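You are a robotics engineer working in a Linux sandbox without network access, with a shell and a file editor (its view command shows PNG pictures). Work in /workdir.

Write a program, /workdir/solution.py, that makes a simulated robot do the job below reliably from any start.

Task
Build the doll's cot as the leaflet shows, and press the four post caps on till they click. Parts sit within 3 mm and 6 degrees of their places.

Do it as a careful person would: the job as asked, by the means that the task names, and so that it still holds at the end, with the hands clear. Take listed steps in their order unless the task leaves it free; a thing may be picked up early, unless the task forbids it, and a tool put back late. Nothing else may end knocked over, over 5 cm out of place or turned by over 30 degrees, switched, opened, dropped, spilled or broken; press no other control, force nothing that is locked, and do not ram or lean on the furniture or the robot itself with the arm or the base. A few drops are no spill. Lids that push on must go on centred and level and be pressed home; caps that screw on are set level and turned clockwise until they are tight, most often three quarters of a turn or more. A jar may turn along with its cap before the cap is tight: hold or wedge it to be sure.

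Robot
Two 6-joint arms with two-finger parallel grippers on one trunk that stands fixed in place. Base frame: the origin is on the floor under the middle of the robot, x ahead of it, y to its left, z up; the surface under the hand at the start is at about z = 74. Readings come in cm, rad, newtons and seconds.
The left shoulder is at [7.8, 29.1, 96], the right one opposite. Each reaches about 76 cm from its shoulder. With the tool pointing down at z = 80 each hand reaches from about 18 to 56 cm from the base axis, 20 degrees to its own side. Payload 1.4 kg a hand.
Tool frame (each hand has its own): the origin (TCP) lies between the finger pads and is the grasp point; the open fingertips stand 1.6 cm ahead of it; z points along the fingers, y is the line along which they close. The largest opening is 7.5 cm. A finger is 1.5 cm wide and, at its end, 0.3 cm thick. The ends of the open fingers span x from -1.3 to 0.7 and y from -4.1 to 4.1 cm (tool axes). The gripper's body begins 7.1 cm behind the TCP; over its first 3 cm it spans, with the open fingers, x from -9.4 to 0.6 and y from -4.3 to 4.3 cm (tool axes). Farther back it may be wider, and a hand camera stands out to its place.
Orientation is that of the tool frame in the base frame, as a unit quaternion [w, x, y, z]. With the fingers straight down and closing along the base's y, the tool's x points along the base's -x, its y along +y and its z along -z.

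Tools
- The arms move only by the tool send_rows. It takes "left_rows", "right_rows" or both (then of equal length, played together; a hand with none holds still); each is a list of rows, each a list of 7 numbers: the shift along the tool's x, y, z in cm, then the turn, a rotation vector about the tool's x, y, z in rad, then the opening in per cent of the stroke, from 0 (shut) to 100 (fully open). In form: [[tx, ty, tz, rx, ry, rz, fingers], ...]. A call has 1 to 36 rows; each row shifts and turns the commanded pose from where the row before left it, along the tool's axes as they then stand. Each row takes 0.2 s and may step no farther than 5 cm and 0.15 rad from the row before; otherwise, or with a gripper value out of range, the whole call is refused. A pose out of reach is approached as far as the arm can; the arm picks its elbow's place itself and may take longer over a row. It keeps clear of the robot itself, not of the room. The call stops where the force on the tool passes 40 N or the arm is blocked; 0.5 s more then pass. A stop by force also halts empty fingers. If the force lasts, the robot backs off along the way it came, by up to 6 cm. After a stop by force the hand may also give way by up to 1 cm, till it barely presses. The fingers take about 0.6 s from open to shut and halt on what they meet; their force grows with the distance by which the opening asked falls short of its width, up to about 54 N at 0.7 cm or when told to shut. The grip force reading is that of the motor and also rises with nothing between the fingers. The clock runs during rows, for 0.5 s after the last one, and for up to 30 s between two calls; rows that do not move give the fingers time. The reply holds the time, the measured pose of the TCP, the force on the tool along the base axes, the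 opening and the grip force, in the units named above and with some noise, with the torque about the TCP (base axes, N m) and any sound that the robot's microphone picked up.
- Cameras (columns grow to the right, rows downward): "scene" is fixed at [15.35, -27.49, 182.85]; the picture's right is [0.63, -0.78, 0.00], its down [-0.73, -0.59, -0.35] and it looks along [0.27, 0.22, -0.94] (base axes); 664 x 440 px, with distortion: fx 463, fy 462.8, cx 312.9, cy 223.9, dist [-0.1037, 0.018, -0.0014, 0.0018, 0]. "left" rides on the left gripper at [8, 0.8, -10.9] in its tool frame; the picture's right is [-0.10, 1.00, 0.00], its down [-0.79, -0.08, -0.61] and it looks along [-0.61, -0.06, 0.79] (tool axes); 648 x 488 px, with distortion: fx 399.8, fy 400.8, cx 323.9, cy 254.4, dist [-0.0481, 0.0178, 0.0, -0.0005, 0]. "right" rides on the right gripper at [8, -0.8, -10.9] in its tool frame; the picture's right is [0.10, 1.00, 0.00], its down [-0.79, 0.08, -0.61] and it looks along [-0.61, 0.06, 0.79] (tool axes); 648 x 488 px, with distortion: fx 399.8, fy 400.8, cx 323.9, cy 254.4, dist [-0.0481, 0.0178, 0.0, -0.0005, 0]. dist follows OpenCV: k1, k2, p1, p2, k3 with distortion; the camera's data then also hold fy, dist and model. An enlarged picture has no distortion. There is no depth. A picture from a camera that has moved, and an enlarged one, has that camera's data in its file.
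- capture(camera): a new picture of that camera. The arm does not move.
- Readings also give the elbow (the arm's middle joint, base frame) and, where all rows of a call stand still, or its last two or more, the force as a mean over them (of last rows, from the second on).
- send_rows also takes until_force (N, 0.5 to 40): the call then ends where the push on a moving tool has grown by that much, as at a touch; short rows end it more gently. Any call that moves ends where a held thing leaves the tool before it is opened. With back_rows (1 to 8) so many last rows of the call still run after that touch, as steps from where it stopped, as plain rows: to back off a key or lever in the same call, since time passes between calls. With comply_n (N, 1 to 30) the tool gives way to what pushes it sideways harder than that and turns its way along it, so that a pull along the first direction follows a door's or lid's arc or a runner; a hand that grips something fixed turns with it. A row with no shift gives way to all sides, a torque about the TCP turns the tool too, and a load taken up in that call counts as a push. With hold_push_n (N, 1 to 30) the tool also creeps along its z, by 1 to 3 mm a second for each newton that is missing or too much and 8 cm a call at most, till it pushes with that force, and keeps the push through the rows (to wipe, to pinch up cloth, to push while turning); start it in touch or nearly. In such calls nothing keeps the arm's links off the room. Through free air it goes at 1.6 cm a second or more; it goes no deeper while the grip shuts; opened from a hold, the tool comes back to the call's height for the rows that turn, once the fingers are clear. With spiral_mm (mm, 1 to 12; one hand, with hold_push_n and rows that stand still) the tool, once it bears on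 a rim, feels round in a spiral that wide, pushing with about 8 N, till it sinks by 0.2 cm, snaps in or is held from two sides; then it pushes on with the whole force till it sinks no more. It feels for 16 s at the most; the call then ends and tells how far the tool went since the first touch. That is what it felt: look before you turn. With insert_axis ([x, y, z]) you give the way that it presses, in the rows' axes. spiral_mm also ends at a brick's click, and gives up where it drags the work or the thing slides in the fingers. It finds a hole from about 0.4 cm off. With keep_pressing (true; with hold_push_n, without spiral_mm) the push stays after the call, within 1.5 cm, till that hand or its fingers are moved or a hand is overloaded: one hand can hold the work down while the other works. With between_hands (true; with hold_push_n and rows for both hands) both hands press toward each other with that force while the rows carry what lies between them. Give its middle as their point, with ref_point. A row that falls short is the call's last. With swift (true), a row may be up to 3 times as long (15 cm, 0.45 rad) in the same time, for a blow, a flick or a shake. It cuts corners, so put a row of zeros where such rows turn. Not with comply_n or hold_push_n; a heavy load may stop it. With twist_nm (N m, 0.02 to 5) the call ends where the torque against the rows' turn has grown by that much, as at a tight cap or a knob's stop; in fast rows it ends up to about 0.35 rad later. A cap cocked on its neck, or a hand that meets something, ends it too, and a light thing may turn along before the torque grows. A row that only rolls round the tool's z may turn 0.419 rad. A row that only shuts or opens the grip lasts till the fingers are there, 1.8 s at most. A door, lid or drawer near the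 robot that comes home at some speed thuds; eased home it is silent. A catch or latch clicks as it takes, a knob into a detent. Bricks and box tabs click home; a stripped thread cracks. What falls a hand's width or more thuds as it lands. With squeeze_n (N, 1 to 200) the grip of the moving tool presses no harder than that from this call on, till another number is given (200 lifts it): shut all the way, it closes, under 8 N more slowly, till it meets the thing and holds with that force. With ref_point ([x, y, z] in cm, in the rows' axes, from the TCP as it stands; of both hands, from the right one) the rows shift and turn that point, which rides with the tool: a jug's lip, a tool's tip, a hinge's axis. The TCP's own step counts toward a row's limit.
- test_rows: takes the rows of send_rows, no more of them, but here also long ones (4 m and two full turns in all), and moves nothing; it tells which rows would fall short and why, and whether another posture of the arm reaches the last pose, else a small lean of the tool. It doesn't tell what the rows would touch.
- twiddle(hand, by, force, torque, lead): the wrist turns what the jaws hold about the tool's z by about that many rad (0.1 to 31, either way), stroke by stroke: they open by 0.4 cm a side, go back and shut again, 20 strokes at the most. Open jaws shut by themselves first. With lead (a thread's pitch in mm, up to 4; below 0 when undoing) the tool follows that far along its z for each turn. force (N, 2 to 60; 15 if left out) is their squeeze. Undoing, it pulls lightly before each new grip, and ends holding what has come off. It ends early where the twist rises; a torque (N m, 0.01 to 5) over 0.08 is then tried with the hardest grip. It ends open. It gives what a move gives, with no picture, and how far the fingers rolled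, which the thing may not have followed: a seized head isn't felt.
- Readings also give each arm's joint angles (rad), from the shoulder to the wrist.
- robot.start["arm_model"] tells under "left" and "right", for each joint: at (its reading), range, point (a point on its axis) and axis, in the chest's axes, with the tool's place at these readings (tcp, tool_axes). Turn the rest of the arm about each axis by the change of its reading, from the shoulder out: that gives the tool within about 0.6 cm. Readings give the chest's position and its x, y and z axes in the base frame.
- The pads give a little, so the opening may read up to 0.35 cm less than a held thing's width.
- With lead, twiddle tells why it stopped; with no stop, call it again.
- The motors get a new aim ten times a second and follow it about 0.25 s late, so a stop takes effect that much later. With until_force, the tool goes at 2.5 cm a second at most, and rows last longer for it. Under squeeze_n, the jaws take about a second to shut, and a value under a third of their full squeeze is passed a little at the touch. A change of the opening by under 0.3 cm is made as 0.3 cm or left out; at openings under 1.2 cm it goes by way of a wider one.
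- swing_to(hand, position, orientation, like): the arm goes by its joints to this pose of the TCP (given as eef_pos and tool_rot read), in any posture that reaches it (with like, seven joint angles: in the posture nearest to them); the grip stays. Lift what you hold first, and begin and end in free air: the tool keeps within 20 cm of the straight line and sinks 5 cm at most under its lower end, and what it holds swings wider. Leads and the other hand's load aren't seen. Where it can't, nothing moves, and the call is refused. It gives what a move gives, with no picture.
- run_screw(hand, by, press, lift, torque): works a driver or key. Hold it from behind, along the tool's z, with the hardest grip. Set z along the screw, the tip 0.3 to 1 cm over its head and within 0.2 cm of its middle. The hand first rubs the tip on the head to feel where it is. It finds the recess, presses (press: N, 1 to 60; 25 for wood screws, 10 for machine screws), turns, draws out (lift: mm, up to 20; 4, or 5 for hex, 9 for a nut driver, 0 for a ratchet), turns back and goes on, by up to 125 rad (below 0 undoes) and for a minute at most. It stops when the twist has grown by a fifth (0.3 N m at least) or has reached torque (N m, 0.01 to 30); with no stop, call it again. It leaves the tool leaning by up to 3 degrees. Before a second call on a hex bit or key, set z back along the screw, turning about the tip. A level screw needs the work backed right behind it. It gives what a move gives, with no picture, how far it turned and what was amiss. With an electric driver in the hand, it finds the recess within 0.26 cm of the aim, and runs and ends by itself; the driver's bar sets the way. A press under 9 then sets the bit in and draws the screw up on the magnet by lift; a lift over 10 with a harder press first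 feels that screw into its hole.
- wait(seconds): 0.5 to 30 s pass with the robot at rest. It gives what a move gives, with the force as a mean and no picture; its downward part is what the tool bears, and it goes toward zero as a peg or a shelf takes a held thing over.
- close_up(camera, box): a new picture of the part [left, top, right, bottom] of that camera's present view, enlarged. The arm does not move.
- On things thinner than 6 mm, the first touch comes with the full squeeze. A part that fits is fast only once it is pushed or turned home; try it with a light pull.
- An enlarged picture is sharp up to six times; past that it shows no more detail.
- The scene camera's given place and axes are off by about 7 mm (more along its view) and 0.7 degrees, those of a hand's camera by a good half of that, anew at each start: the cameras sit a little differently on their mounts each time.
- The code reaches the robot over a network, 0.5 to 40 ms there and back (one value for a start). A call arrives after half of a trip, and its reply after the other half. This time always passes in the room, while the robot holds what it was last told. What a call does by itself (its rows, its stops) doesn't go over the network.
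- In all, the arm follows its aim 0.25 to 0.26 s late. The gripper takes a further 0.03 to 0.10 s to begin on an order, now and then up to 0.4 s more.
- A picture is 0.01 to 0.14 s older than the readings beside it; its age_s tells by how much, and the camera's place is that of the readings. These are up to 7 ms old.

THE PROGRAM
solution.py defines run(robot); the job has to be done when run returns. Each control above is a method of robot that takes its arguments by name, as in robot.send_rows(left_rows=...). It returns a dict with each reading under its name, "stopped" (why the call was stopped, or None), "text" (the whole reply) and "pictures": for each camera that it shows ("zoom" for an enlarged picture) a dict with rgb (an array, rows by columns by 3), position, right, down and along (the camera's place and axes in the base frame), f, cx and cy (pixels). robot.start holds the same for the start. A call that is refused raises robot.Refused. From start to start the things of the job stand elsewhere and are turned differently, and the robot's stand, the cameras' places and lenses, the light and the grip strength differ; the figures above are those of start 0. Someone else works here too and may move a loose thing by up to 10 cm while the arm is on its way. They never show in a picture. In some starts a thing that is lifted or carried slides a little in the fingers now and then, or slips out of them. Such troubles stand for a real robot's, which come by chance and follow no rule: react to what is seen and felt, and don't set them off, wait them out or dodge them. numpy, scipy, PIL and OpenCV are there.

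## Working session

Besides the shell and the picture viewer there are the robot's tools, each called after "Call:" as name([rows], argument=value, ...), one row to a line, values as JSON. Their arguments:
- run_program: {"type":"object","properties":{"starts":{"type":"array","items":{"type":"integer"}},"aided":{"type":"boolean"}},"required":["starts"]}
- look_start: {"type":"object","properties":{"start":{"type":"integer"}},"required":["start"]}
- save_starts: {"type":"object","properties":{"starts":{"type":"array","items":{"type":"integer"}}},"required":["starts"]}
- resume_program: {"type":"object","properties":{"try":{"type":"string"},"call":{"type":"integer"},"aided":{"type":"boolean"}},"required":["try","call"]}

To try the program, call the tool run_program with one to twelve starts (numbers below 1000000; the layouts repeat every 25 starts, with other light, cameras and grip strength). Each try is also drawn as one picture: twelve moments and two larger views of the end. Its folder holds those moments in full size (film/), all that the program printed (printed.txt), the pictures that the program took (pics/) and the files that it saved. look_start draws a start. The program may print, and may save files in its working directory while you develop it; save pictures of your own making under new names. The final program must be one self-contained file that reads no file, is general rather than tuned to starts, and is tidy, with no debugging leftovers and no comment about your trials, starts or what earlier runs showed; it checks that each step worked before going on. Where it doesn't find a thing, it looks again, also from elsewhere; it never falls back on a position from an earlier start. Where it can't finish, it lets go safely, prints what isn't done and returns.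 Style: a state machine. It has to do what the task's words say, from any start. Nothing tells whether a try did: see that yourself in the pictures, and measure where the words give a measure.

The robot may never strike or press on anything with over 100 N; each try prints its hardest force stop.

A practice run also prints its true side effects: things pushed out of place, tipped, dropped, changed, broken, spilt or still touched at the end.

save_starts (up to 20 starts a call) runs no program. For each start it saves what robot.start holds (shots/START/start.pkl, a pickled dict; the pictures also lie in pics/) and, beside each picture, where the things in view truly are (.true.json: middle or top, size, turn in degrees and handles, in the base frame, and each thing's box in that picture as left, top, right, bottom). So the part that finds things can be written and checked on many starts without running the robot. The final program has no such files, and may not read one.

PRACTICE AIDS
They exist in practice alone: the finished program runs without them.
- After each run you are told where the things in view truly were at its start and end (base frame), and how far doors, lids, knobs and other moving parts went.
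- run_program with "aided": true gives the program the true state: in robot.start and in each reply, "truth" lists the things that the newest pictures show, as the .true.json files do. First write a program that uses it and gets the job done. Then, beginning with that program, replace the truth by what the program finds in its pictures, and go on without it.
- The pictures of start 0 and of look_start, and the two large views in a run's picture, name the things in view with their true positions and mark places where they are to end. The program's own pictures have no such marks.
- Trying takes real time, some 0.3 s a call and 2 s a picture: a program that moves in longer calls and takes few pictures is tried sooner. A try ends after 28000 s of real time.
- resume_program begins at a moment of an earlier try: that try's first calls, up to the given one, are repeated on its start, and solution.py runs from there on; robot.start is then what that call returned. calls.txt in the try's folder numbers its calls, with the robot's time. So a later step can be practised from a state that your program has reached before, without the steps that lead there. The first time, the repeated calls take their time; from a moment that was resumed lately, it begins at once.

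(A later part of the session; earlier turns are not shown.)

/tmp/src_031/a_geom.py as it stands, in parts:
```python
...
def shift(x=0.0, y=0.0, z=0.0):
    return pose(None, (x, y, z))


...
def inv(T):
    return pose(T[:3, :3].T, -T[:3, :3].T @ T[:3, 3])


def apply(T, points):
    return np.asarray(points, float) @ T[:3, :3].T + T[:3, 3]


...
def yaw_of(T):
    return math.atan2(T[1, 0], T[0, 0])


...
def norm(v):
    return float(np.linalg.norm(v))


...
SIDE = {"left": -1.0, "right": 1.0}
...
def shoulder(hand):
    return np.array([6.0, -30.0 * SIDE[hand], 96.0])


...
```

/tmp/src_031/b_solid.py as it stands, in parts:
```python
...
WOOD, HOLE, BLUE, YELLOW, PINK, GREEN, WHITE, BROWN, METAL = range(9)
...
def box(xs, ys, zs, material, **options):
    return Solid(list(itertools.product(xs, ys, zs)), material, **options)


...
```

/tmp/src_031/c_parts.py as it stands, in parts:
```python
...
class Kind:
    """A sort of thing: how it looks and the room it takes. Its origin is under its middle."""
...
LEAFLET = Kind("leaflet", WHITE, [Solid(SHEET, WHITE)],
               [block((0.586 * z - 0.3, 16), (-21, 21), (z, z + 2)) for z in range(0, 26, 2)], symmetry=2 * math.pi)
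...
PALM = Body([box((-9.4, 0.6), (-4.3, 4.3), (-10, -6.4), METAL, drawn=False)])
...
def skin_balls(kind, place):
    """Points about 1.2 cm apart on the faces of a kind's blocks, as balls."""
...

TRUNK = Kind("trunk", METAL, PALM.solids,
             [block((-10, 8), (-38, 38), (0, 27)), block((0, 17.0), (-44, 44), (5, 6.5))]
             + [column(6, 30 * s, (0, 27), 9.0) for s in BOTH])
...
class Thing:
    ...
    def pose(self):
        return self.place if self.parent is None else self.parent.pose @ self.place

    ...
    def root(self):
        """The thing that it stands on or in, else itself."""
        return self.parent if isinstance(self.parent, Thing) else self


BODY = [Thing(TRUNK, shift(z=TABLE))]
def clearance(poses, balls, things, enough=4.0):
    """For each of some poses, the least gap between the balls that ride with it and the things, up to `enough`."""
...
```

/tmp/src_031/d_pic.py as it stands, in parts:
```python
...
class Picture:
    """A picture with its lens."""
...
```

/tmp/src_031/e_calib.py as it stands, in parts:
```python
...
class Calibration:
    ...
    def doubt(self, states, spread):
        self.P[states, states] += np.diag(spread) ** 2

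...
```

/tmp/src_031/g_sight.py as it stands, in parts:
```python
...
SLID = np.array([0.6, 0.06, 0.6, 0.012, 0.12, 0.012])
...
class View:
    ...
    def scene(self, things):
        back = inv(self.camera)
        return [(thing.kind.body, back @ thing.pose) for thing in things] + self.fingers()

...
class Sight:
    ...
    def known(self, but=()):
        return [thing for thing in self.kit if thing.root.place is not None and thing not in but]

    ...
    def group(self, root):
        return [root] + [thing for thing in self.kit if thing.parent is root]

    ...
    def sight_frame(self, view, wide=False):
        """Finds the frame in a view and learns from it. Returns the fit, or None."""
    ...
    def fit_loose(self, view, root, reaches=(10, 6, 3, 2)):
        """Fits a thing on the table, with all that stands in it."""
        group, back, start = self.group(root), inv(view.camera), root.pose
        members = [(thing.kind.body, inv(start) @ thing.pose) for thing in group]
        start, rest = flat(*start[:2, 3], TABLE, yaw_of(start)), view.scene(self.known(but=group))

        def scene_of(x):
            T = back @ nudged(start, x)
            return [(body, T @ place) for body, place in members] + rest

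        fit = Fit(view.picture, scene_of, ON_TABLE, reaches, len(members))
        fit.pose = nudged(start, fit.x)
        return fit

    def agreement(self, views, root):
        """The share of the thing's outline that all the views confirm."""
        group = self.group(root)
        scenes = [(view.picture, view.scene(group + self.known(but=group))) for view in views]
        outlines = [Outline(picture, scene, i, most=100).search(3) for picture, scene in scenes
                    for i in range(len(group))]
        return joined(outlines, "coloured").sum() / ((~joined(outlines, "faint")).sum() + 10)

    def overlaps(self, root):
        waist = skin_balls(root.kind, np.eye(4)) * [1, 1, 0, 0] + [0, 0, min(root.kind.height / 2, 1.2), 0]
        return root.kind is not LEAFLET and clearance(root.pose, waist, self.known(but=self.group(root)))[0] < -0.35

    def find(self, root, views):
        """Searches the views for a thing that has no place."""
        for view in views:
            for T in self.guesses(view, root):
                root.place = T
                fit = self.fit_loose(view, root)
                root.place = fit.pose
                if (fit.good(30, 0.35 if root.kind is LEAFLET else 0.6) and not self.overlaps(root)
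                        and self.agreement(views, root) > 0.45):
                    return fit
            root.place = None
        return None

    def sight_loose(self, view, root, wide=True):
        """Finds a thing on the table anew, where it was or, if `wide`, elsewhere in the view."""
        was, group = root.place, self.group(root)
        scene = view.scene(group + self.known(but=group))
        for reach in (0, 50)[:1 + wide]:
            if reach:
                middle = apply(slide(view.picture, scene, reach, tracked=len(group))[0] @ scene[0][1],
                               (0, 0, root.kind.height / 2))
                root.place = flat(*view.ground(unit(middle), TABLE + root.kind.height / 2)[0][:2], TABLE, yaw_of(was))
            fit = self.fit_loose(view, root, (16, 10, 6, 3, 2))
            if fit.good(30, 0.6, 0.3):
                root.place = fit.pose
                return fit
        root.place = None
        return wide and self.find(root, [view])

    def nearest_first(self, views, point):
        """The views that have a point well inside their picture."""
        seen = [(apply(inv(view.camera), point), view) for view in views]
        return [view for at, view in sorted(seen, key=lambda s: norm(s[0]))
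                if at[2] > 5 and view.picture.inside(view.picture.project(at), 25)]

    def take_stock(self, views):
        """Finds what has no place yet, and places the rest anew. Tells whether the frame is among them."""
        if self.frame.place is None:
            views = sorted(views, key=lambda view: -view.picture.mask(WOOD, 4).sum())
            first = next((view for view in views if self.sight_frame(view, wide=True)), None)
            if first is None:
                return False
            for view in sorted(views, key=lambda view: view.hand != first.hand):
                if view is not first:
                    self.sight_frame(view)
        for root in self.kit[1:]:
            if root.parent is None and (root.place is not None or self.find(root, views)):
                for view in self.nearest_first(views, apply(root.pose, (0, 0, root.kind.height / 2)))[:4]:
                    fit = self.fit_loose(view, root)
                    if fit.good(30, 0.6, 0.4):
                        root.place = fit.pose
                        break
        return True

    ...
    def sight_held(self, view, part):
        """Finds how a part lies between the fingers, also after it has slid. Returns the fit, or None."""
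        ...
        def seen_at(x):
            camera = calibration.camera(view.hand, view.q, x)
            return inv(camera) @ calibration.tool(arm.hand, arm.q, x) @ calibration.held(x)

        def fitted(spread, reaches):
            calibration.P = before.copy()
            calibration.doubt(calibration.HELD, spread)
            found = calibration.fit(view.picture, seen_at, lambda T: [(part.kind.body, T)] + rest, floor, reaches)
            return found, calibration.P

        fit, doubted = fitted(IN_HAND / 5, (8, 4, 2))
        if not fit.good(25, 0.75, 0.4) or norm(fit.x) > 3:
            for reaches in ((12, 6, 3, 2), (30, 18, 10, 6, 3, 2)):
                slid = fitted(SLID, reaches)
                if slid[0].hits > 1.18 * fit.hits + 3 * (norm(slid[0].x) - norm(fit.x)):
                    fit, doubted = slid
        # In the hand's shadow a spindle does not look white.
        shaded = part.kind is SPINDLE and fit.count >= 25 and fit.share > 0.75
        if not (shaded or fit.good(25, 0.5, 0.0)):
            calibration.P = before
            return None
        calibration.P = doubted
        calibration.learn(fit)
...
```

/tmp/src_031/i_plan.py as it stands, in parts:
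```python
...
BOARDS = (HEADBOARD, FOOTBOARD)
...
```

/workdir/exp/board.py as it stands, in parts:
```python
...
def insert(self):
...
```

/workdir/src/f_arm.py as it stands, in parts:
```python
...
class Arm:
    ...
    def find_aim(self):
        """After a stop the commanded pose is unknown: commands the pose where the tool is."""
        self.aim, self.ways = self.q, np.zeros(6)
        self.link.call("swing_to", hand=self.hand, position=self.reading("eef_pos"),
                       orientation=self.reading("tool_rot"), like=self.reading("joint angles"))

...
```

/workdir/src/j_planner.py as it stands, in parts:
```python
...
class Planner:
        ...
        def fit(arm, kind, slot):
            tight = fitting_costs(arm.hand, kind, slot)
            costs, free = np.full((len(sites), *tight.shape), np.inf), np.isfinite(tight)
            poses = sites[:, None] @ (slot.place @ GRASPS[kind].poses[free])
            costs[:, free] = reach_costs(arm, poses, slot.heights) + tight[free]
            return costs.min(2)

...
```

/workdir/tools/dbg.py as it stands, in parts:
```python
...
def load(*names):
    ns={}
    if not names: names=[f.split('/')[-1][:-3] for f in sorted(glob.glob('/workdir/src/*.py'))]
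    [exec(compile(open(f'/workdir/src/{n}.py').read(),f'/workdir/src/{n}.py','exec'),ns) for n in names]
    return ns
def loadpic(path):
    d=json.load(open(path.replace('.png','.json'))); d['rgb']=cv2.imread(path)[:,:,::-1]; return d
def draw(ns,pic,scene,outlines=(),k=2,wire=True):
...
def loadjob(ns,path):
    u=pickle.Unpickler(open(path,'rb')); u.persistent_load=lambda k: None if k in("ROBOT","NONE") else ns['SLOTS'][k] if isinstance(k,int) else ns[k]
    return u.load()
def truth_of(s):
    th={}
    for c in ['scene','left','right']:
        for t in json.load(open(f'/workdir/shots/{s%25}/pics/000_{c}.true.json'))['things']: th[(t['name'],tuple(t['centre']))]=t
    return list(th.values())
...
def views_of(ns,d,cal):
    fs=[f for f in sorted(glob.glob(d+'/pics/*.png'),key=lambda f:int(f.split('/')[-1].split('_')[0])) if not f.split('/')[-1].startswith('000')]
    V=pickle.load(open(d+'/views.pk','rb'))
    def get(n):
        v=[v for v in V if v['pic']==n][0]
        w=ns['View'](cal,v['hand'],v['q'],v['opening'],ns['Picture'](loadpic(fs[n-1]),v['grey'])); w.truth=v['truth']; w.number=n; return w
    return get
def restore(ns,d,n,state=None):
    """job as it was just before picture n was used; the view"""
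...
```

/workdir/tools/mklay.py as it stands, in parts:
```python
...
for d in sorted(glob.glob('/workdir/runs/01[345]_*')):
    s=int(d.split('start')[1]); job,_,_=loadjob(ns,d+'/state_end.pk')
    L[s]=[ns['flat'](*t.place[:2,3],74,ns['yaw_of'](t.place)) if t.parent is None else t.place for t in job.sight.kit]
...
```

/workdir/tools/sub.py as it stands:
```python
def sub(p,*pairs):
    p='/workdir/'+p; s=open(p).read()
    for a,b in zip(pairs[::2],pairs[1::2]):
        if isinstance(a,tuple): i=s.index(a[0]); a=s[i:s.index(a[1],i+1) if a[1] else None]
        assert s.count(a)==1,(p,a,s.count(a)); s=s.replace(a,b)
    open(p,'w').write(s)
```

View /tmp/m.png

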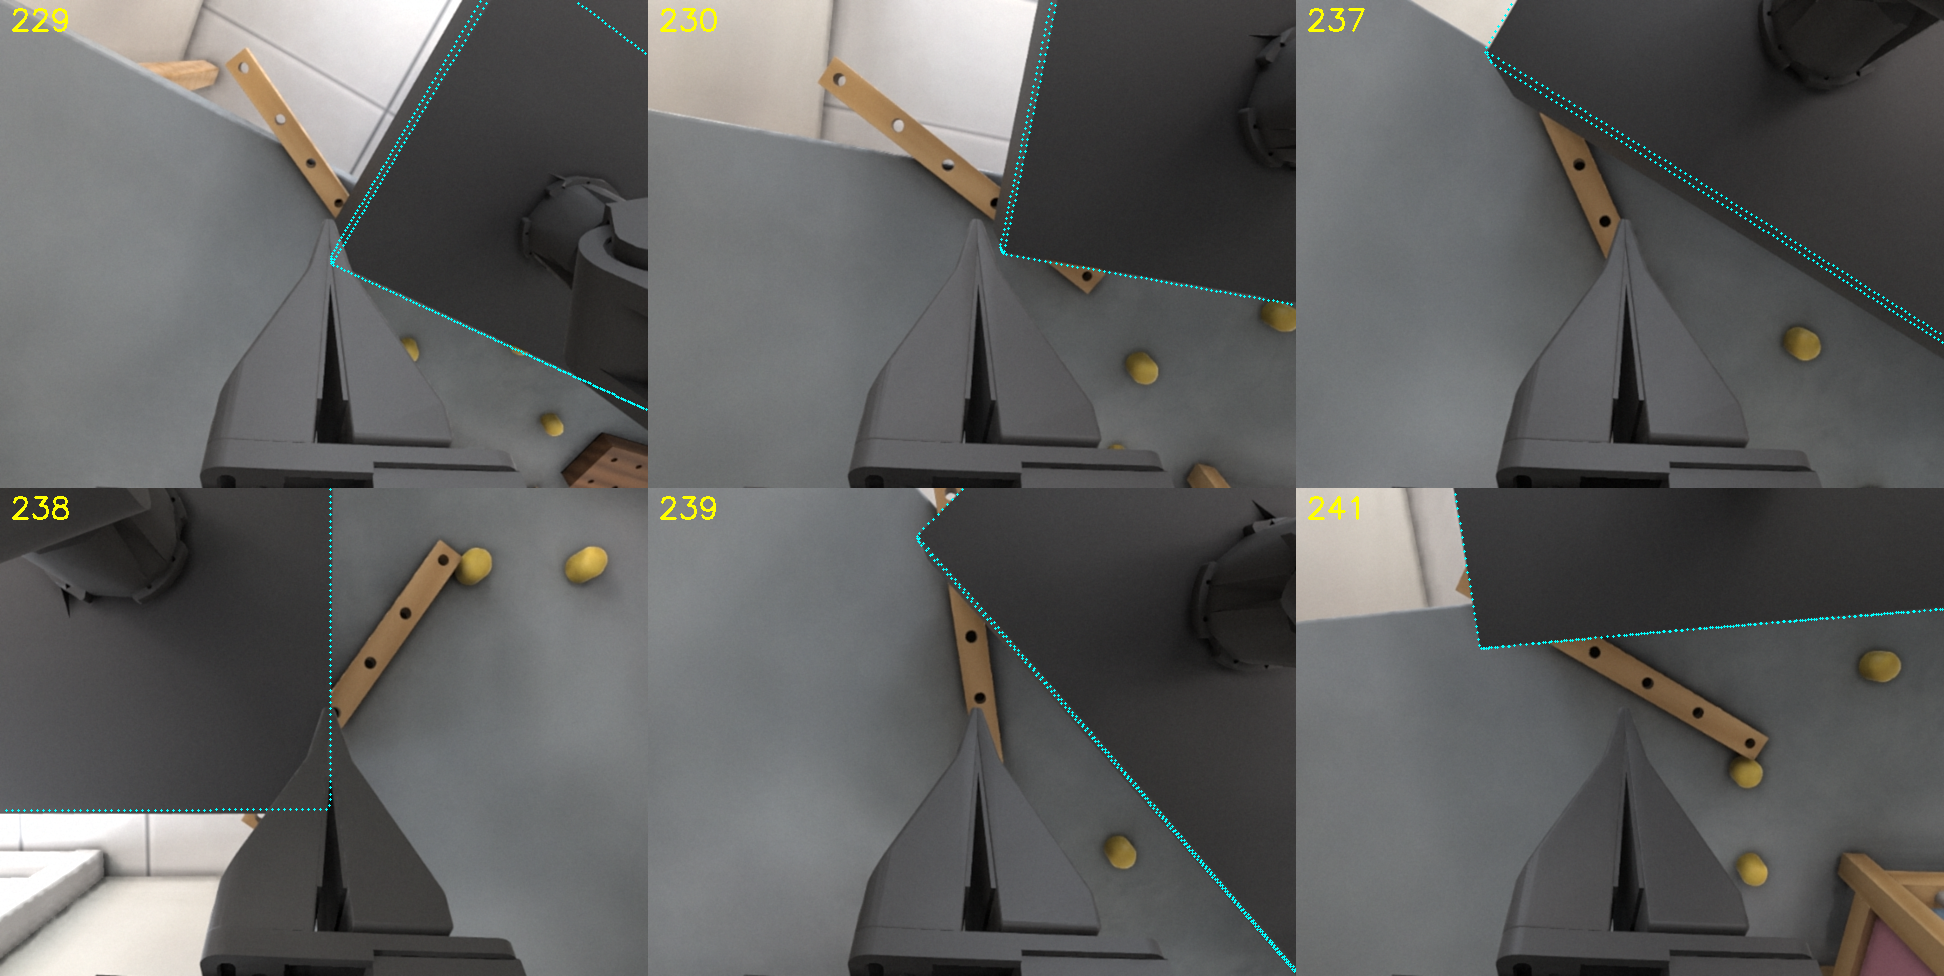

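```bash
cd /workdir; cp -r src /tmp/src_032; cat > /tmp/e1.py <<'E'
import sys; sys.path.insert(0,'tools')
from sub import sub
sub('src/c_parts.py','''TRUNK = Kind("trunk", METAL, PALM.solids,
''','''TRUNK = Kind("trunk", METAL, [box((-10, 16), (-43.2, 43.2), (5.5, 12), METAL, drawn=False)],
''')
sub('src/g_sight.py',
'''view.scene(self.known(but=group))

        def scene_of(x):''','''view.scene(self.known(but=group) + BODY)

        def scene_of(x):''',
'''view.scene(group + self.known(but=group))) for view in views]''','''view.scene(group + self.known(but=group) + BODY)) for view in views]''',
'''        scene = view.scene(group + self.known(but=group))
''','''        scene = view.scene(group + self.known(but=group) + BODY)
''',
'''    def overlaps(self, root):
        waist = skin_balls(root.kind, np.eye(4)) * [1, 1, 0, 0] + [0, 0, min(root.kind.height / 2, 1.2), 0]
        return root.kind is not LEAFLET and clearance(root.pose, waist, self.known(but=self.group(root)))[0] < -0.35
''','''    def plausible(self, root):
        """Whether a thing can be where it seems: near the robot, and not inside another thing."""
        waist = skin_balls(root.kind, np.eye(4)) * [1, 1, 0, 0] + [0, 0, min(root.kind.height / 2, 1.2), 0]
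        return root.kind is LEAFLET or (min(norm((root.pose[:3, 3] - shoulder(hand))[:2]) for hand in SIDE) < 85
                                        and clearance(root.pose, waist, self.known(but=self.group(root)))[0] > -0.35)
''',
'and not self.overlaps(root)','and self.plausible(root)',
'''        def fitted(spread, reaches):
            calibration.P = before.copy()
            calibration.doubt(calibration.HELD, spread)
            found = calibration.fit(view.picture, seen_at, lambda T: [(part.kind.body, T)] + rest, floor, reaches)
            return found, calibration.P
''','''        def fitted(spread, reaches, sunk=0.0):
            calibration.P = before.copy()
            calibration.doubt(calibration.HELD, spread)
            first = seen_at(calibration.x) @ shift(z=-sunk)
            return calibration.fit(view.picture, seen_at, lambda T: [(part.kind.body, T)] + rest, floor, reaches,
                                   first), calibration.P
''',
'''            for reaches in ((12, 6, 3, 2), (30, 18, 10, 6, 3, 2)):
                slid = fitted(SLID, reaches)
''','''            tries = [((12, 6, 3, 2), 0.0), ((30, 18, 10, 6, 3, 2), 0.0)]
            for reaches, sunk in tries + [((16, 10, 6, 3, 2), sunk) for sunk in (1.0, 2.0) if part.kind in BOARDS]:
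                slid = fitted(SLID, reaches, sunk)
''')
E
python3 /tmp/e1.py; cat > /tmp/t5.py <<'E'
import sys; sys.path.insert(0,'tools')
from dbg import *
ns=load(); ns['dbg']=lambda *a:None
globals().update({k:v for k,v in ns.items() if not k.startswith('__')})
for d,pics in (('runs/032_start305',(88,92,95,98,101,104,107)),('runs/032_start308',(69,72,75))):
  for n in pics:
    job,v=restore(ns,d,n); job.sight.sight_frame(v)
    f=job.sight.sight_held(v,job.held)
    print(d,n,f and (f.count,round(f.share,2),round(f.colour,2),round(f.support,2),round(norm(f.x),1)),job.calibration.x[59:])
d='runs/032_start308'
for n in (229,230,231,232,233,234,237,238,239,240,241,242,243,244):
    job,v=restore(ns,d,n); 
    V=[x for x in pickle.load(open(d+'/views.pk','rb')) if x['pic']==n][0]
    t=job.errand.thing; t.place=V['poses'][job.sight.kit.index(t)]
    f=job.sight.sight_loose(v,t)
    print(n,f and (f.count,round(f.share,2),round(f.colour,2),round(f.support,2),f.pose[:3,3].round(1),round(yaw_of(f.pose),2)))
E
python3 /tmp/t5.py
```

```text
runs/032_start305 88 (np.int64(173), np.float64(0.97), np.float64(0.95), np.float64(0.78), 3.5) [ 1.071 -0.039  1.687  0.006 -0.024 -0.006]
runs/032_start305 92 (np.int64(173), np.float64(0.96), np.float64(0.95), np.float64(0.81), 3.3) [ 0.827  0.015  1.75  -0.004 -0.03   0.   ]
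runs/032_start305 95 (np.int64(176), np.float64(0.95), np.float64(0.92), np.float64(0.83), 3.4) [ 1.119 -0.048  1.58   0.002 -0.026 -0.004]
runs/032_start305 98 (np.int64(176), np.float64(0.97), np.float64(0.79), np.float64(0.71), 3.2) [ 0.611 -0.007  1.79  -0.002 -0.016 -0.004]
runs/032_start305 101 (np.int64(174), np.float64(0.94), np.float64(0.9), np.float64(0.66), 3.3) [ 0.783 -0.071  1.533  0.    -0.016 -0.005]
runs/032_start305 104 (np.int64(159), np.float64(0.94), np.float64(0.91), np.float64(0.74), 3.2) [ 0.682  0.015  1.753 -0.004 -0.016 -0.003]
runs/032_start305 107 (np.int64(172), np.float64(0.91), np.float64(0.79), np.float64(0.22), 3.0) [ 0.55  -0.061  1.469  0.005 -0.013 -0.006]
runs/032_start308 69 None [-0. -0. -0. -0. -0. -0.]
runs/032_start308 72 (np.int64(100), np.float64(0.9), np.float64(0.9), np.float64(0.7), 2.6) [ 1.44  -0.014  0.378  0.004  0.105  0.001]
runs/032_start308 75 (np.int64(135), np.float64(0.93), np.float64(0.93), np.float64(0.85), 2.5) [ 1.406 -0.009  0.386  0.002  0.11  -0.003]
229 (np.int64(178), np.float64(0.71), np.float64(0.57), np.float64(0.51), array([ 13.5, -44.8,  74.1]), 1.09)
230 (np.int64(200), np.float64(0.94), np.float64(0.84), np.float64(0.82), array([ 13.5, -44.8,  74.2]), 1.1)
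231 None
232 (np.int64(214), np.float64(0.98), np.float64(0.89), np.float64(0.93), array([ 15.5, -41.4,  74.2]), 1.1)
233 (np.int64(143), np.float64(0.93), np.float64(0.9), np.float64(0.42), array([ 15.7, -41.5,  74. ]), 1.1)
234 (np.int64(207), np.float64(0.98), np.float64(0.94), np.float64(0.91), array([ 15.5, -41.5,  74.1]), 1.11)
237 None
238 (np.int64(112), np.float64(0.99), np.float64(0.97), np.float64(0.94), array([ 18.4, -36.2,  74.1]), 0.96)
239 (np.int64(67), np.float64(1.0), np.float64(0.94), np.float64(1.0), array([ 18.2, -36.1,  74.1]), 0.97)
240 (np.int64(182), np.float64(1.0), np.float64(1.0), np.float64(1.0), array([ 18.3, -36.1,  74.1]), 0.96)
241 (np.int64(138), np.float64(1.0), np.float64(1.0), np.float64(1.0), array([ 18.2, -36.1,  74.1]), 0.97)
242 (np.int64(62), np.float64(1.0), np.float64(0.94), np.float64(1.0), array([ 18.3, -36.1,  74.1]), 0.96)
243 (np.int64(184), np.float64(1.0), np.float64(1.0), np.float64(1.0), array([ 18.4, -36.2,  74.1]), 0.96)
244 (np.int64(162), np.float64(1.0), np.float64(1.0), np.float64(1.0), array([ 18.3, -36.1,  74.1]), 0.97)
```

```bash
cd /workdir; python3 tools/show.py runs/032_start308 69 72 237; cat tools/pt.sh; cat tools/shove.py
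```

```text
cd /workdir
A=($@); [ $# = 0 ] && A=($(seq 0 23))
E=(); O=(); for i in ${!A[@]}; do [ $((i%2)) = 0 ] && E+=(${A[$i]}) || O+=(${A[$i]}); done
(OMP_NUM_THREADS=1 python3 tools/${T:-plantest}.py ${E[@]} > /tmp/pa.txt 2>&1 & OMP_NUM_THREADS=1 python3 tools/${T:-plantest}.py ${O[@]} > /tmp/pb.txt 2>&1; wait); cat /tmp/pa.txt /tmp/pb.txt | sort -s -n
"""planner only, with a loose part displaced when the arm sets out for it"""
import sys,time,os,traceback; sys.path.insert(0,'/workdir/tools')
from plantest import *
N=int(os.environ.get('N',6)); SEED=int(os.environ.get('SEED',0))
def far(T): return min(norm(T[:2,3]-shoulder(h)[:2]) for h in SIDE)
kinds=[t.kind for t in mk(0).sight.kit]
FAR={k:max(far(p) for l in (L.values() if isinstance(L,dict) else L) for kk,p in zip(kinds,l) if kk is k) for k in LOOSE}
def snap(P): return [(t.place,t.parent) for t in P.sight.kit],{k:copy.copy(v) for k,v in vars(P).items() if k not in('arms','sight','frame','dice')}
def back(P,S):
    for t,(a,b) in zip(P.sight.kit,S[0]): t.place,t.parent=a,b
    for k,v in S[1].items(): setattr(P,k,copy.copy(v))
def play(P,snaps=None):
    out=[]; n=0
    while P.open_steps():
        e=P.next_errand(None)
        if not e:
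            P.setbacks+=1; out.append('-')
            P.weighed=None
            if P.setbacks>4: return out+['STUCK',P.open_steps()[0][0].kinds[0].name]
            continue
        if snaps is not None and e.thing.kind in LOOSE: snaps.append((snap(P),e.thing))
        if e.sequel: e=e.sequel
        if e.slot:
            P.filled={s:p for s,p in P.filled.items() if p is not e.thing}
            P.filled[e.slot]=e.thing; e.thing.place,e.thing.parent=e.target,P.frame; P.setbacks=0; out.append(e.thing.kind.name[-1]+(f'{e.cost:.0f}' if e.cost>12 and e.thing.kind in LOOSE else ''))
        else:
            d=to_vec(inv(e.thing.pose)@e.target); n+=1
            out.append(f"[{'DRAG ' if isinstance(e,Drag) else ''}{e.thing.kind.name[-5:]} {norm(d[:3]):.0f}]")
            if isinstance(e,Drag):
                g=clearance([between(e.thing.pose,e.target,s)@e.grasp for s in np.linspace(0,1,40)],hand_balls(e.arm.hand,0),P.standing(e.thing)).min()
                if g<0.1: out.append(f'SWEEP{g:.1f}')
            e.thing.place=e.target
            if n>14: return out+['LOOP']
    return out
def cases(s):
    P=mk(s); snaps=[]; base=play(P,snaps); rng=np.random.default_rng(1000*SEED+s)
    if 'STUCK' in base or any('SWEEP' in b for b in base): print(s,'BASE',' '.join(base))
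    for i in range(N):
        w=np.array([2. if p.kind is SLAT else 1. for _,p in snaps]); S,part=snaps[rng.choice(len(snaps),p=w/w.sum())]; back(P,S)
        r2=np.random.default_rng([SEED,s,i])
        for _ in range(300):
            a=r2.uniform(0,7); T=moved(part.pose,r2.uniform(4,10)*np.array([math.cos(a),math.sin(a),0]))@turn(z=r2.uniform(-.2,.2))
            e=ConvexHull(P.ground).equations
            if far(T)<FAR[part.kind]+1 and T[0,3]>21 and (e[:,:2]@T[:2,3]+e[:,2]).max()<5 and clearance(T,skin_balls(part.kind,np.eye(4)),P.standing(part)+BODY)[0]>1.4 and clearance(T,skin_balls(part.kind,np.eye(4)),P.standing(part))[0]<3.5: break
        else: continue
        part.place=T; P.dice=np.random.default_rng(0)
        yield i,P,part
if __name__=='__main__':
  for s in map(int,sys.argv[1:]):
    for i,P,part in cases(s):
        t0=time.time(); head=f"{s} {i}: {part.kind.name} {part.pose[:2,3].round()} gap {clearance(part.pose,skin_balls(part.kind,np.eye(4)),P.standing(part),9)[0]:.1f} n{len(P.filled)}"
        try: out=play(P)
        except Exception: out=['EXC',traceback.format_exc()[-500:]]
        print(head,''.join(out),f"({time.time()-t0:.0f}s)",flush=True)
```

View /tmp/m.png

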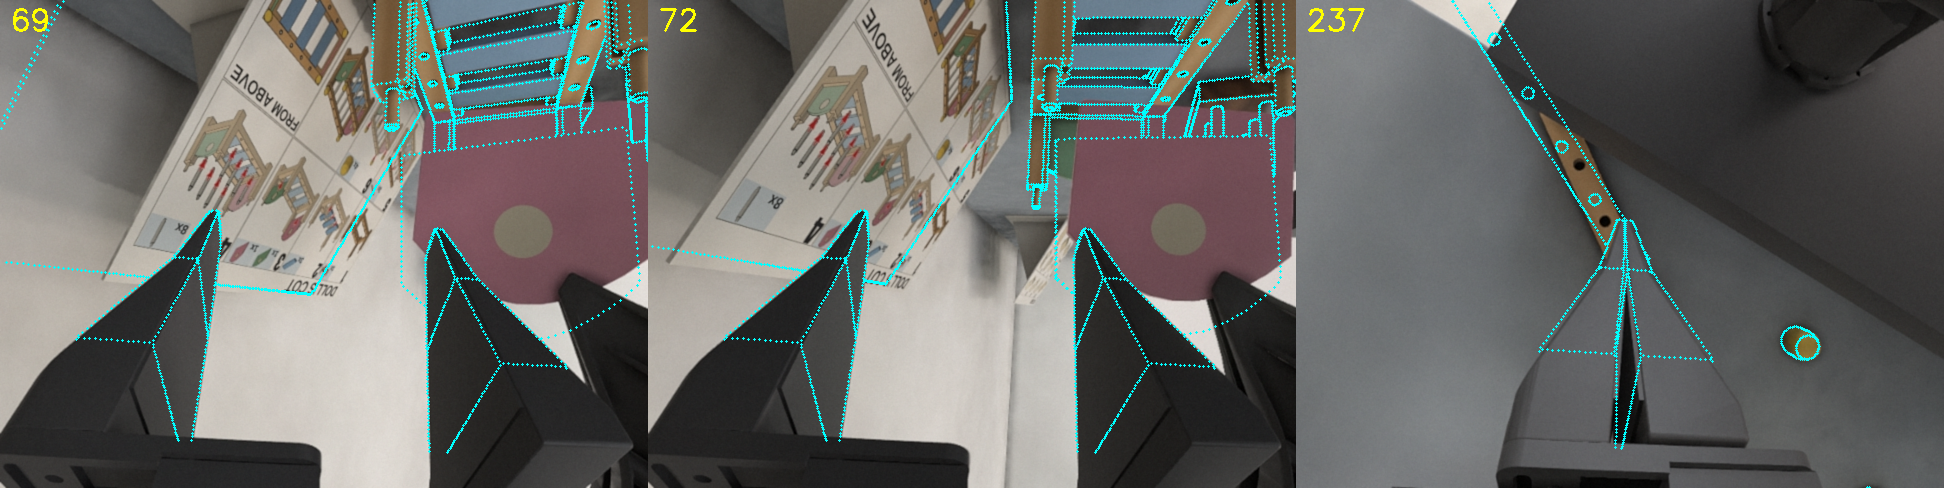

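```bash
cd /workdir; grep -n "LEAFLET =" -A12 src/c_parts.py; cat > /tmp/t6.py <<'E'
import sys; sys.path.insert(0,'tools')
from dbg import *
import os
ns=load(); ns['dbg']=lambda *a:None
globals().update({k:v for k,v in ns.items() if not k.startswith('__')})
print({t['name'] for t in truth_of(8)})
ims=[]
for d in sorted(glob.glob('runs/032_start*')):
    job,_,_=loadjob(ns,d+'/state_end.pk'); Lf=job.sight.leaflet
    print(d,None if Lf.place is None else (Lf.pose[:3,3].round(1),round(yaw_of(Lf.pose),3)))
    p=glob.glob(d+'/pics/000_scene.png')
    if not p: continue
    j=loadpic(p[0]); pic=Picture(j); C=pose(np.c_[j['right'],j['down'],j['along']],j['position'])
    im=draw(ns,pic,[(Lf.kind.body,inv(C)@Lf.pose)] if Lf.place is not None else [],k=1); cv2.putText(im,d[-3:],(10,30),0,1,(0,255,255),2); ims.append(im[:300,140:560])
cv2.imwrite('/tmp/m.png',np.vstack([np.hstack(ims[i:i+4]) for i in (0,4,8)]))
E
python3 /tmp/t6.py
```

```text
82:LEAFLET = Kind("leaflet", WHITE, [Solid(SHEET, WHITE)],
83-               [block((0.586 * z - 0.3, 16), (-21, 21), (z, z + 2)) for z in range(0, 26, 2)], symmetry=2 * math.pi)
84-STAND_PLACES = [shift(x, y, 1.3) for x in (-2.5, 2.5) for y in (-6.75, -2.25, 2.25, 6.75)]
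85-RACK_PLACES = {HEADBOARD: shift(-3.8, 0, 0.8), FOOTBOARD: shift(3.8, 0, 0.8)}
86-
87-# ---------------------------------------------------------------- the hand
88-
89-FULL_OPENING = 7.5
90-MOUNT = {"left": from_vec([8.0, 0.8, -10.9, -0.498, -0.548, 1.604]),
91-         "right": from_vec([8.0, -0.8, -10.9, -0.532, -0.484, 1.415])}
92-# Sections of a finger: z, front x, back x, and outer and inner y from the pad's face.
93-FINGER_SECTIONS = np.array([(1.6, 0.45, -0.34, 0.22, 0.0), (1.5, 0.62, -0.75, 0.265, 0.0),
94-                            (-1.04, 0.55, -2.82, 0.766, 0.056),
{'bed slat', 'footboard', 'headboard', 'cot spindle', 'top rail', 'cot frame'}
runs/032_start217 (array([ 66.1, -14.1,  74. ]), 0.002)
runs/032_start300 (array([ 66.2, -13.2,  74. ]), 0.178)
runs/032_start301 (array([67.8, -9.3, 74. ]), -0.047)
runs/032_start302 (array([73.6, -3.3, 74.1]), -0.135)
runs/032_start303 (array([ 75.3, -22.3,  74.1]), -0.012)
runs/032_start304 (array([69.6,  0.5, 74.3]), -0.032)
runs/032_start305 (array([ 64.6, -26. ,  74.1]), -0.012)
runs/032_start307 (array([63.5, -6.3, 74.2]), -0.012)
runs/032_start308 (array([ 55.8, -11.4,  73.9]), -0.155)
runs/032_start309 (array([67. , -7. , 73.9]), 0.051)
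runs/032_start311 (array([68.2, -4.1, 74. ]), -0.011)
runs/032_start323 (array([ 75.1, -13. ,  74. ]), -0.038)
```

View /tmp/m.png

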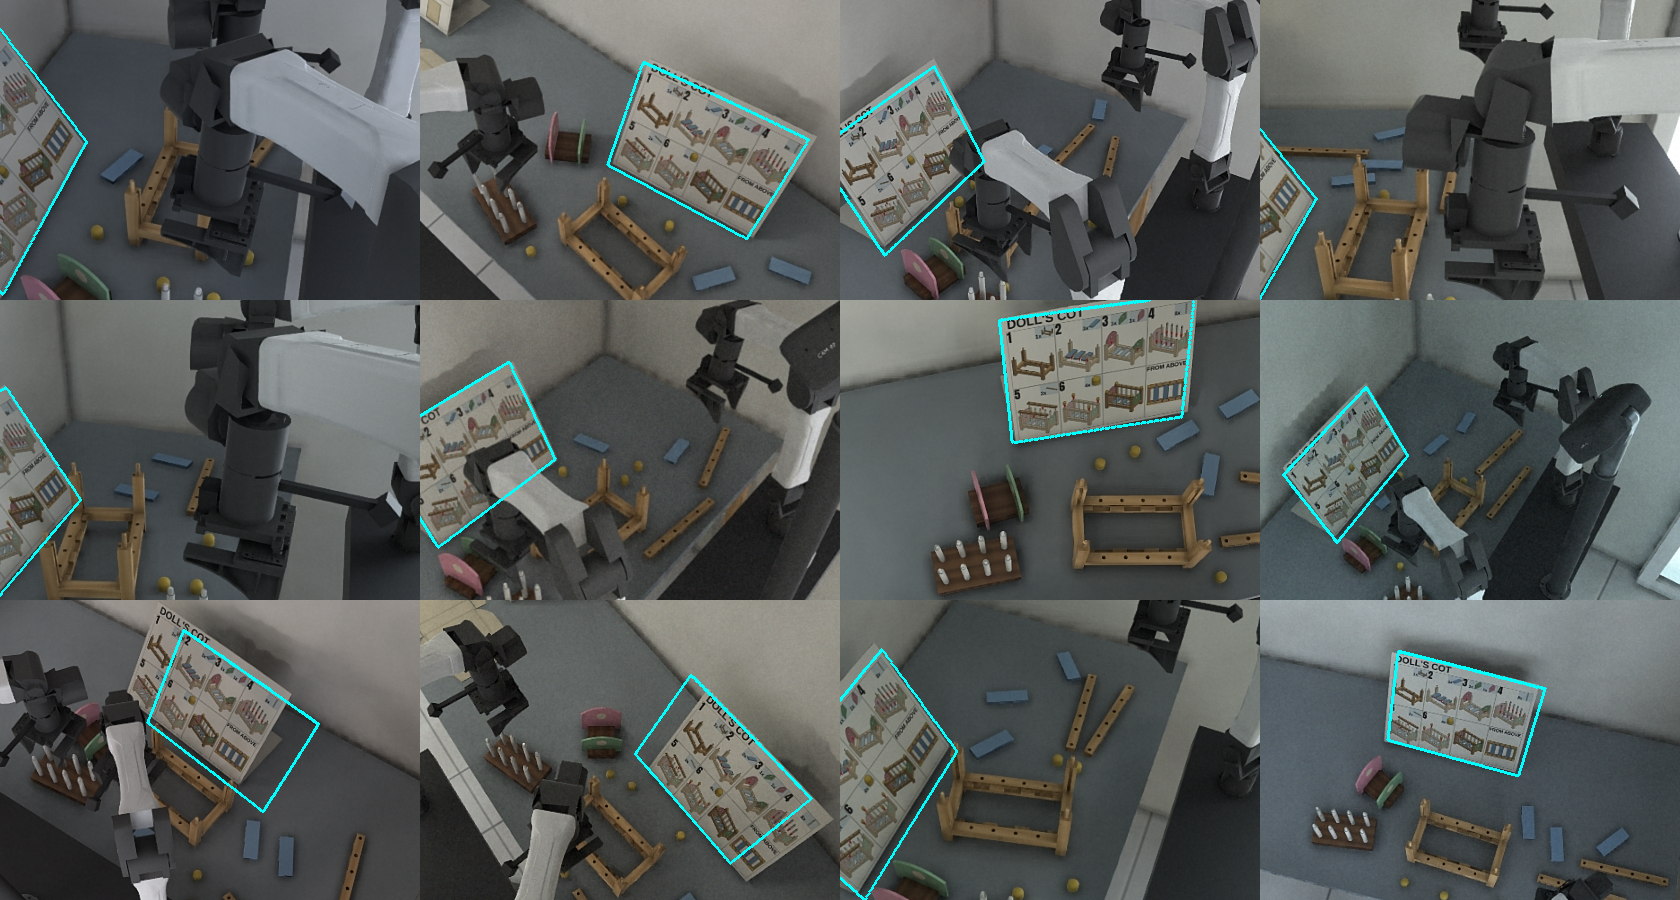

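```bash
cd /workdir; sed -n 76,84p src/c_parts.py; cat > /tmp/t7.py <<'E'
import sys; sys.path.insert(0,'tools')
from dbg import *
import os,time
ns=load(); ns['dbg']=lambda *a:None
globals().update({k:v for k,v in ns.items() if not k.startswith('__')})
for d in sys.argv[1:]:
    f=sorted(glob.glob(d+'/state_0*_choose.pk'))[0]
    job,_,_=loadjob(ns,f); S=job.sight; Lf=S.leaflet
    get=views_of(ns,d,job.calibration); views=[get(n) for n in range(1,20)]
    T0=Lf.place; out=[]
    for dy in (-15.75,-10.5,-5.25,0,5.25,10.5,15.75):
        Lf.place=T0@shift(y=dy); best=(S.agreement(views,Lf),Lf.place)
        for v in S.nearest_first(views,apply(Lf.pose,(5,0,8)))[:5]:
            Lf.place=T0@shift(y=dy)
            Lf.place=S.fit_loose(v,Lf,(24,16,10,6,3,2)).pose
            a=S.agreement(views,Lf)
            if a>best[0]: best=(a,Lf.place)
        out.append(f"{best[0]:.2f}({best[1][0,3]:.0f},{best[1][1,3]:.0f},{yaw_of(best[1]):.2f})")
    Lf.place=T0
    print(d[-3:],f"{S.agreement(views,Lf):.2f}",' '.join(out),flush=True)
E
(OMP_NUM_THREADS=1 python3 /tmp/t7.py runs/032_start{308,300,301,302,303,304} > /tmp/a.txt & OMP_NUM_THREADS=1 python3 /tmp/t7.py runs/032_start{309,217,305,307,311,323} > /tmp/b.txt; wait); cat /tmp/a.txt /tmp/b.txt
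```

```text
CAP = Kind("post cap", YELLOW,
           [round_solid(0, 0, [(1.15, 0), (1.15, 1.52), (0.93, 2.09), (0.41, 2.4)], YELLOW, pitch=0.15)],
           [column(0, 0, (0, 2.4), 1.15)], symmetry=0.0)
STAND = plain_kind("spindle stand", BROWN, 4.69, 8.91, 2.5)
RACK = plain_kind("board rack", BROWN, 6.0, 4.0, 2.6)
SHEET = [apply(turn(y=0.53), (x, y, z)) for x in (0, 0.3) for y in (-21, 21) for z in (0.2, 30)]
LEAFLET = Kind("leaflet", WHITE, [Solid(SHEET, WHITE)],
               [block((0.586 * z - 0.3, 16), (-21, 21), (z, z + 2)) for z in range(0, 26, 2)], symmetry=2 * math.pi)
STAND_PLACES = [shift(x, y, 1.3) for x in (-2.5, 2.5) for y in (-6.75, -2.25, 2.25, 6.75)]
308 0.35 0.24(54,-27,-0.14) 0.27(54,-22,-0.21) 0.28(55,-17,-0.16) 0.35(56,-11,-0.15) 0.38(57,-6,-0.17) 0.71(57,-2,-0.16) 0.42(58,4,-0.15)
300 0.74 0.43(69,-29,0.17) 0.54(68,-24,0.17) 0.57(67,-18,0.18) 0.75(66,-14,0.17) 0.59(65,-8,0.18) 0.62(64,-3,0.18) 0.58(63,1,0.17)
301 0.73 0.40(68,-25,-0.04) 0.54(67,-20,-0.05) 0.52(68,-14,-0.02) 0.74(68,-9,-0.05) 0.54(68,-4,-0.05) 0.58(68,1,-0.05) 0.52(69,5,-0.06)
302 0.80 0.48(72,-18,-0.13) 0.57(72,-14,-0.15) 0.58(73,-8,-0.13) 0.81(74,-4,-0.15) 0.55(74,2,-0.13) 0.60(75,7,-0.13) 0.50(76,12,-0.08)
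303 0.72 0.28(75,-38,0.00) 0.38(75,-34,-0.02) 0.41(75,-27,-0.03) 0.72(75,-22,-0.01) 0.45(76,-17,-0.01) 0.46(76,-12,-0.03) 0.41(76,-8,-0.04)
304 0.74 0.46(69,-14,-0.03) 0.49(69,-10,-0.03) 0.51(70,-4,-0.02) 0.74(70,0,-0.03) 0.55(70,6,-0.03) 0.57(70,11,-0.03) 0.55(70,15,-0.03)
309 0.46 0.55(69,-24,0.05) 0.54(68,-18,0.04) 0.71(68,-13,0.05) 0.50(68,-7,0.04) 0.54(67,-3,0.06) 0.46(67,4,0.05) 0.54(67,7,0.05)
217 0.72 0.44(66,-30,0.00) 0.53(66,-25,0.00) 0.51(66,-19,0.00) 0.79(65,-14,-0.00) 0.56(66,-10,-0.00) 0.55(66,-4,0.00) 0.51(66,1,0.00)
305 0.67 0.43(64,-41,-0.01) 0.54(64,-37,-0.01) 0.50(65,-30,0.00) 0.73(64,-26,-0.01) 0.50(64,-21,-0.02) 0.47(64,-16,-0.01) 0.39(65,-11,-0.06)
307 0.79 0.37(63,-22,-0.01) 0.46(63,-17,-0.01) 0.48(63,-12,-0.01) 0.79(63,-6,-0.01) 0.56(64,-2,-0.01) 0.56(64,4,-0.01) 0.50(64,8,-0.01)
311 0.81 0.40(67,-20,-0.05) 0.50(68,-15,-0.01) 0.50(68,-9,-0.00) 0.81(68,-4,-0.01) 0.61(68,0,-0.01) 0.66(68,7,-0.00) 0.59(68,11,-0.01)
323 0.71 0.38(75,-29,-0.04) 0.42(75,-23,-0.04) 0.45(75,-18,-0.03) 0.73(75,-13,-0.03) 0.53(75,-8,-0.04) 0.54(76,-2,-0.03) 0.53(76,2,-0.03)
```

```bash
cd /workdir; cat > /tmp/e2.py <<'E'
import sys; sys.path.insert(0,'tools')
from sub import sub
sub('src/g_sight.py',
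'''    def take_stock(self, views):''','''    def fit_leaflet(self, views):
        """The lines printed on the leaflet can pass for its edges, so it is also tried farther to each side."""
        leaflet, was = self.leaflet, self.leaflet.place
        options = [(self.agreement(views, leaflet), was)]
        for aside in np.linspace(-16, 16, 7):
            for view in self.nearest_first(views, apply(was, (5, aside, 8)))[:4]:
                leaflet.place = was @ shift(y=aside)
                leaflet.place = self.fit_loose(view, leaflet, (24, 16, 10, 6, 3, 2)).pose
                options.append((self.agreement(views, leaflet), leaflet.place))
        leaflet.place = max(options, key=lambda option: option[0])[1]

    def take_stock(self, views):''',
'''                        root.place = fit.pose
                        break
        return True''','''                        root.place = fit.pose
                        break
        if self.leaflet.place is not None:
            self.fit_leaflet(views)
        return True''')
E
python3 /tmp/e2.py; cat > /tmp/t7.py <<'E'
import sys; sys.path.insert(0,'tools')
from dbg import *
import os,time
ns=load(); ns['dbg']=lambda *a:None
globals().update({k:v for k,v in ns.items() if not k.startswith('__')})
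for d in sys.argv[1:]:
    out=[]; T=None
    for pat,n in (('calibrate',12),('choose',20)):
        job,_,_=loadjob(ns,sorted(glob.glob(d+f'/state_0*_{pat}.pk'))[0]); S=job.sight; Lf=S.leaflet
        get=views_of(ns,d,job.calibration); views=[get(n) for n in range(1,n)]
        if Lf.place is None: out.append('None'); continue
        s=lambda: f"{S.agreement(views,Lf):.2f}({Lf.place[0,3]:.0f},{Lf.place[1,3]:.0f},{yaw_of(Lf.place):.2f})"
        out.append(s()); t0=time.time()
        if T is not None: Lf.place=T
        S.fit_leaflet(views); T=Lf.place; out.append('-> '+s()+f' {time.time()-t0:.0f}s |')
    print(d[5:8],d[-3:],' '.join(out),flush=True)
E
D=(runs/03[12]_start*); (OMP_NUM_THREADS=1 python3 /tmp/t7.py ${D[@]:0:12} > /tmp/a.txt 2>&1 & OMP_NUM_THREADS=1 python3 /tmp/t7.py ${D[@]:12} > /tmp/b.txt 2>&1; wait); cat /tmp/a.txt /tmp/b.txt
```

```text
031 206 0.58(57,-12,-0.01) -> 0.85(57,-10,-0.00) 2s | 0.64(57,-12,-0.01) -> 0.83(57,-11,-0.01) 2s |
031 210 0.82(75,-5,-0.02) -> 0.86(75,-5,-0.02) 2s | 0.73(75,-6,-0.02) -> 0.75(75,-5,-0.02) 2s |
031 213 0.64(71,-11,-0.02) -> 0.91(71,-20,-0.01) 2s | 0.55(71,-11,-0.02) -> 0.83(71,-20,-0.01) 2s |
031 214 0.85(70,-10,-0.12) -> 0.86(71,-10,-0.11) 2s | 0.68(70,-9,-0.11) -> 0.69(71,-10,-0.11) 2s |
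031 215 0.88(64,-7,-0.03) -> 0.88(64,-7,-0.03) 2s | 0.76(64,-7,-0.03) -> 0.77(64,-7,-0.03) 2s |
031 216 0.81(64,-9,-0.07) -> 0.84(64,-9,-0.07) 2s | 0.74(65,-9,-0.09) -> 0.76(64,-9,-0.07) 2s |
031 217 0.59(65,-15,0.00) -> 0.90(65,-14,0.00) 2s | 0.68(66,-14,-0.01) -> 0.75(65,-14,0.00) 2s |
031 218 0.86(75,-14,-0.04) -> 0.88(75,-13,-0.03) 2s | 0.63(75,-14,-0.04) -> 0.63(75,-14,-0.05) 2s |
031 220 0.69(75,-27,-0.05) -> 0.97(75,-20,-0.04) 1s | 0.45(75,-27,-0.05) -> 0.80(75,-20,-0.05) 2s |
031 221 0.61(75,-21,0.02) -> 0.93(76,-32,0.02) 1s | 0.52(75,-21,0.02) -> 0.84(76,-32,0.02) 2s |
031 222 0.95(60,-26,-0.12) -> 0.95(60,-26,-0.12) 1s | 0.79(61,-27,-0.13) -> 0.82(60,-26,-0.12) 2s |
031 224 0.90(65,-18,-0.02) -> 0.90(65,-18,-0.02) 1s | 0.69(66,-18,-0.04) -> 0.82(65,-18,-0.02) 2s |
032 217 0.58(65,-15,0.00) -> 0.91(65,-14,0.00) 2s | 0.72(66,-14,0.00) -> 0.78(66,-13,0.00) 2s |
032 300 0.89(66,-13,0.18) -> 0.89(66,-13,0.18) 2s | 0.74(66,-13,0.18) -> 0.75(66,-13,0.18) 2s |
032 301 0.88(68,-9,-0.05) -> 0.89(68,-9,-0.05) 2s | 0.73(68,-9,-0.05) -> 0.74(68,-9,-0.05) 2s |
032 302 0.89(73,-3,-0.13) -> 0.89(73,-3,-0.13) 2s | 0.80(74,-3,-0.13) -> 0.81(74,-4,-0.15) 2s |
032 303 0.91(75,-23,-0.01) -> 0.91(75,-23,-0.01) 2s | 0.72(75,-22,-0.01) -> 0.73(76,-23,0.00) 2s |
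032 304 0.88(70,0,-0.03) -> 0.89(70,0,-0.03) 2s | 0.74(70,0,-0.03) -> 0.75(70,0,-0.03) 2s |
032 305 0.94(64,-26,-0.01) -> 0.94(64,-26,-0.01) 1s | 0.67(65,-26,-0.01) -> 0.74(64,-26,0.00) 2s |
032 307 0.93(63,-6,-0.01) -> 0.93(63,-6,-0.01) 2s | 0.79(63,-6,-0.01) -> 0.76(63,-6,-0.01) 2s |
032 308 0.56(57,-10,-0.16) -> 0.62(57,-5,-0.16) 2s | 0.35(56,-11,-0.15) -> 0.45(58,1,-0.15) 2s |
032 309 0.54(67,-7,0.05) -> 0.84(67,-13,0.05) 2s | 0.46(67,-7,0.05) -> 0.75(67,-13,0.05) 2s |
032 311 0.87(68,-4,-0.01) -> 0.88(68,-4,-0.00) 2s | 0.81(68,-4,-0.01) -> 0.81(68,-4,-0.01) 2s |
032 323 0.88(75,-13,-0.02) -> 0.88(75,-13,-0.01) 1s | 0.71(75,-13,-0.04) -> 0.73(75,-13,-0.01) 2s |
```

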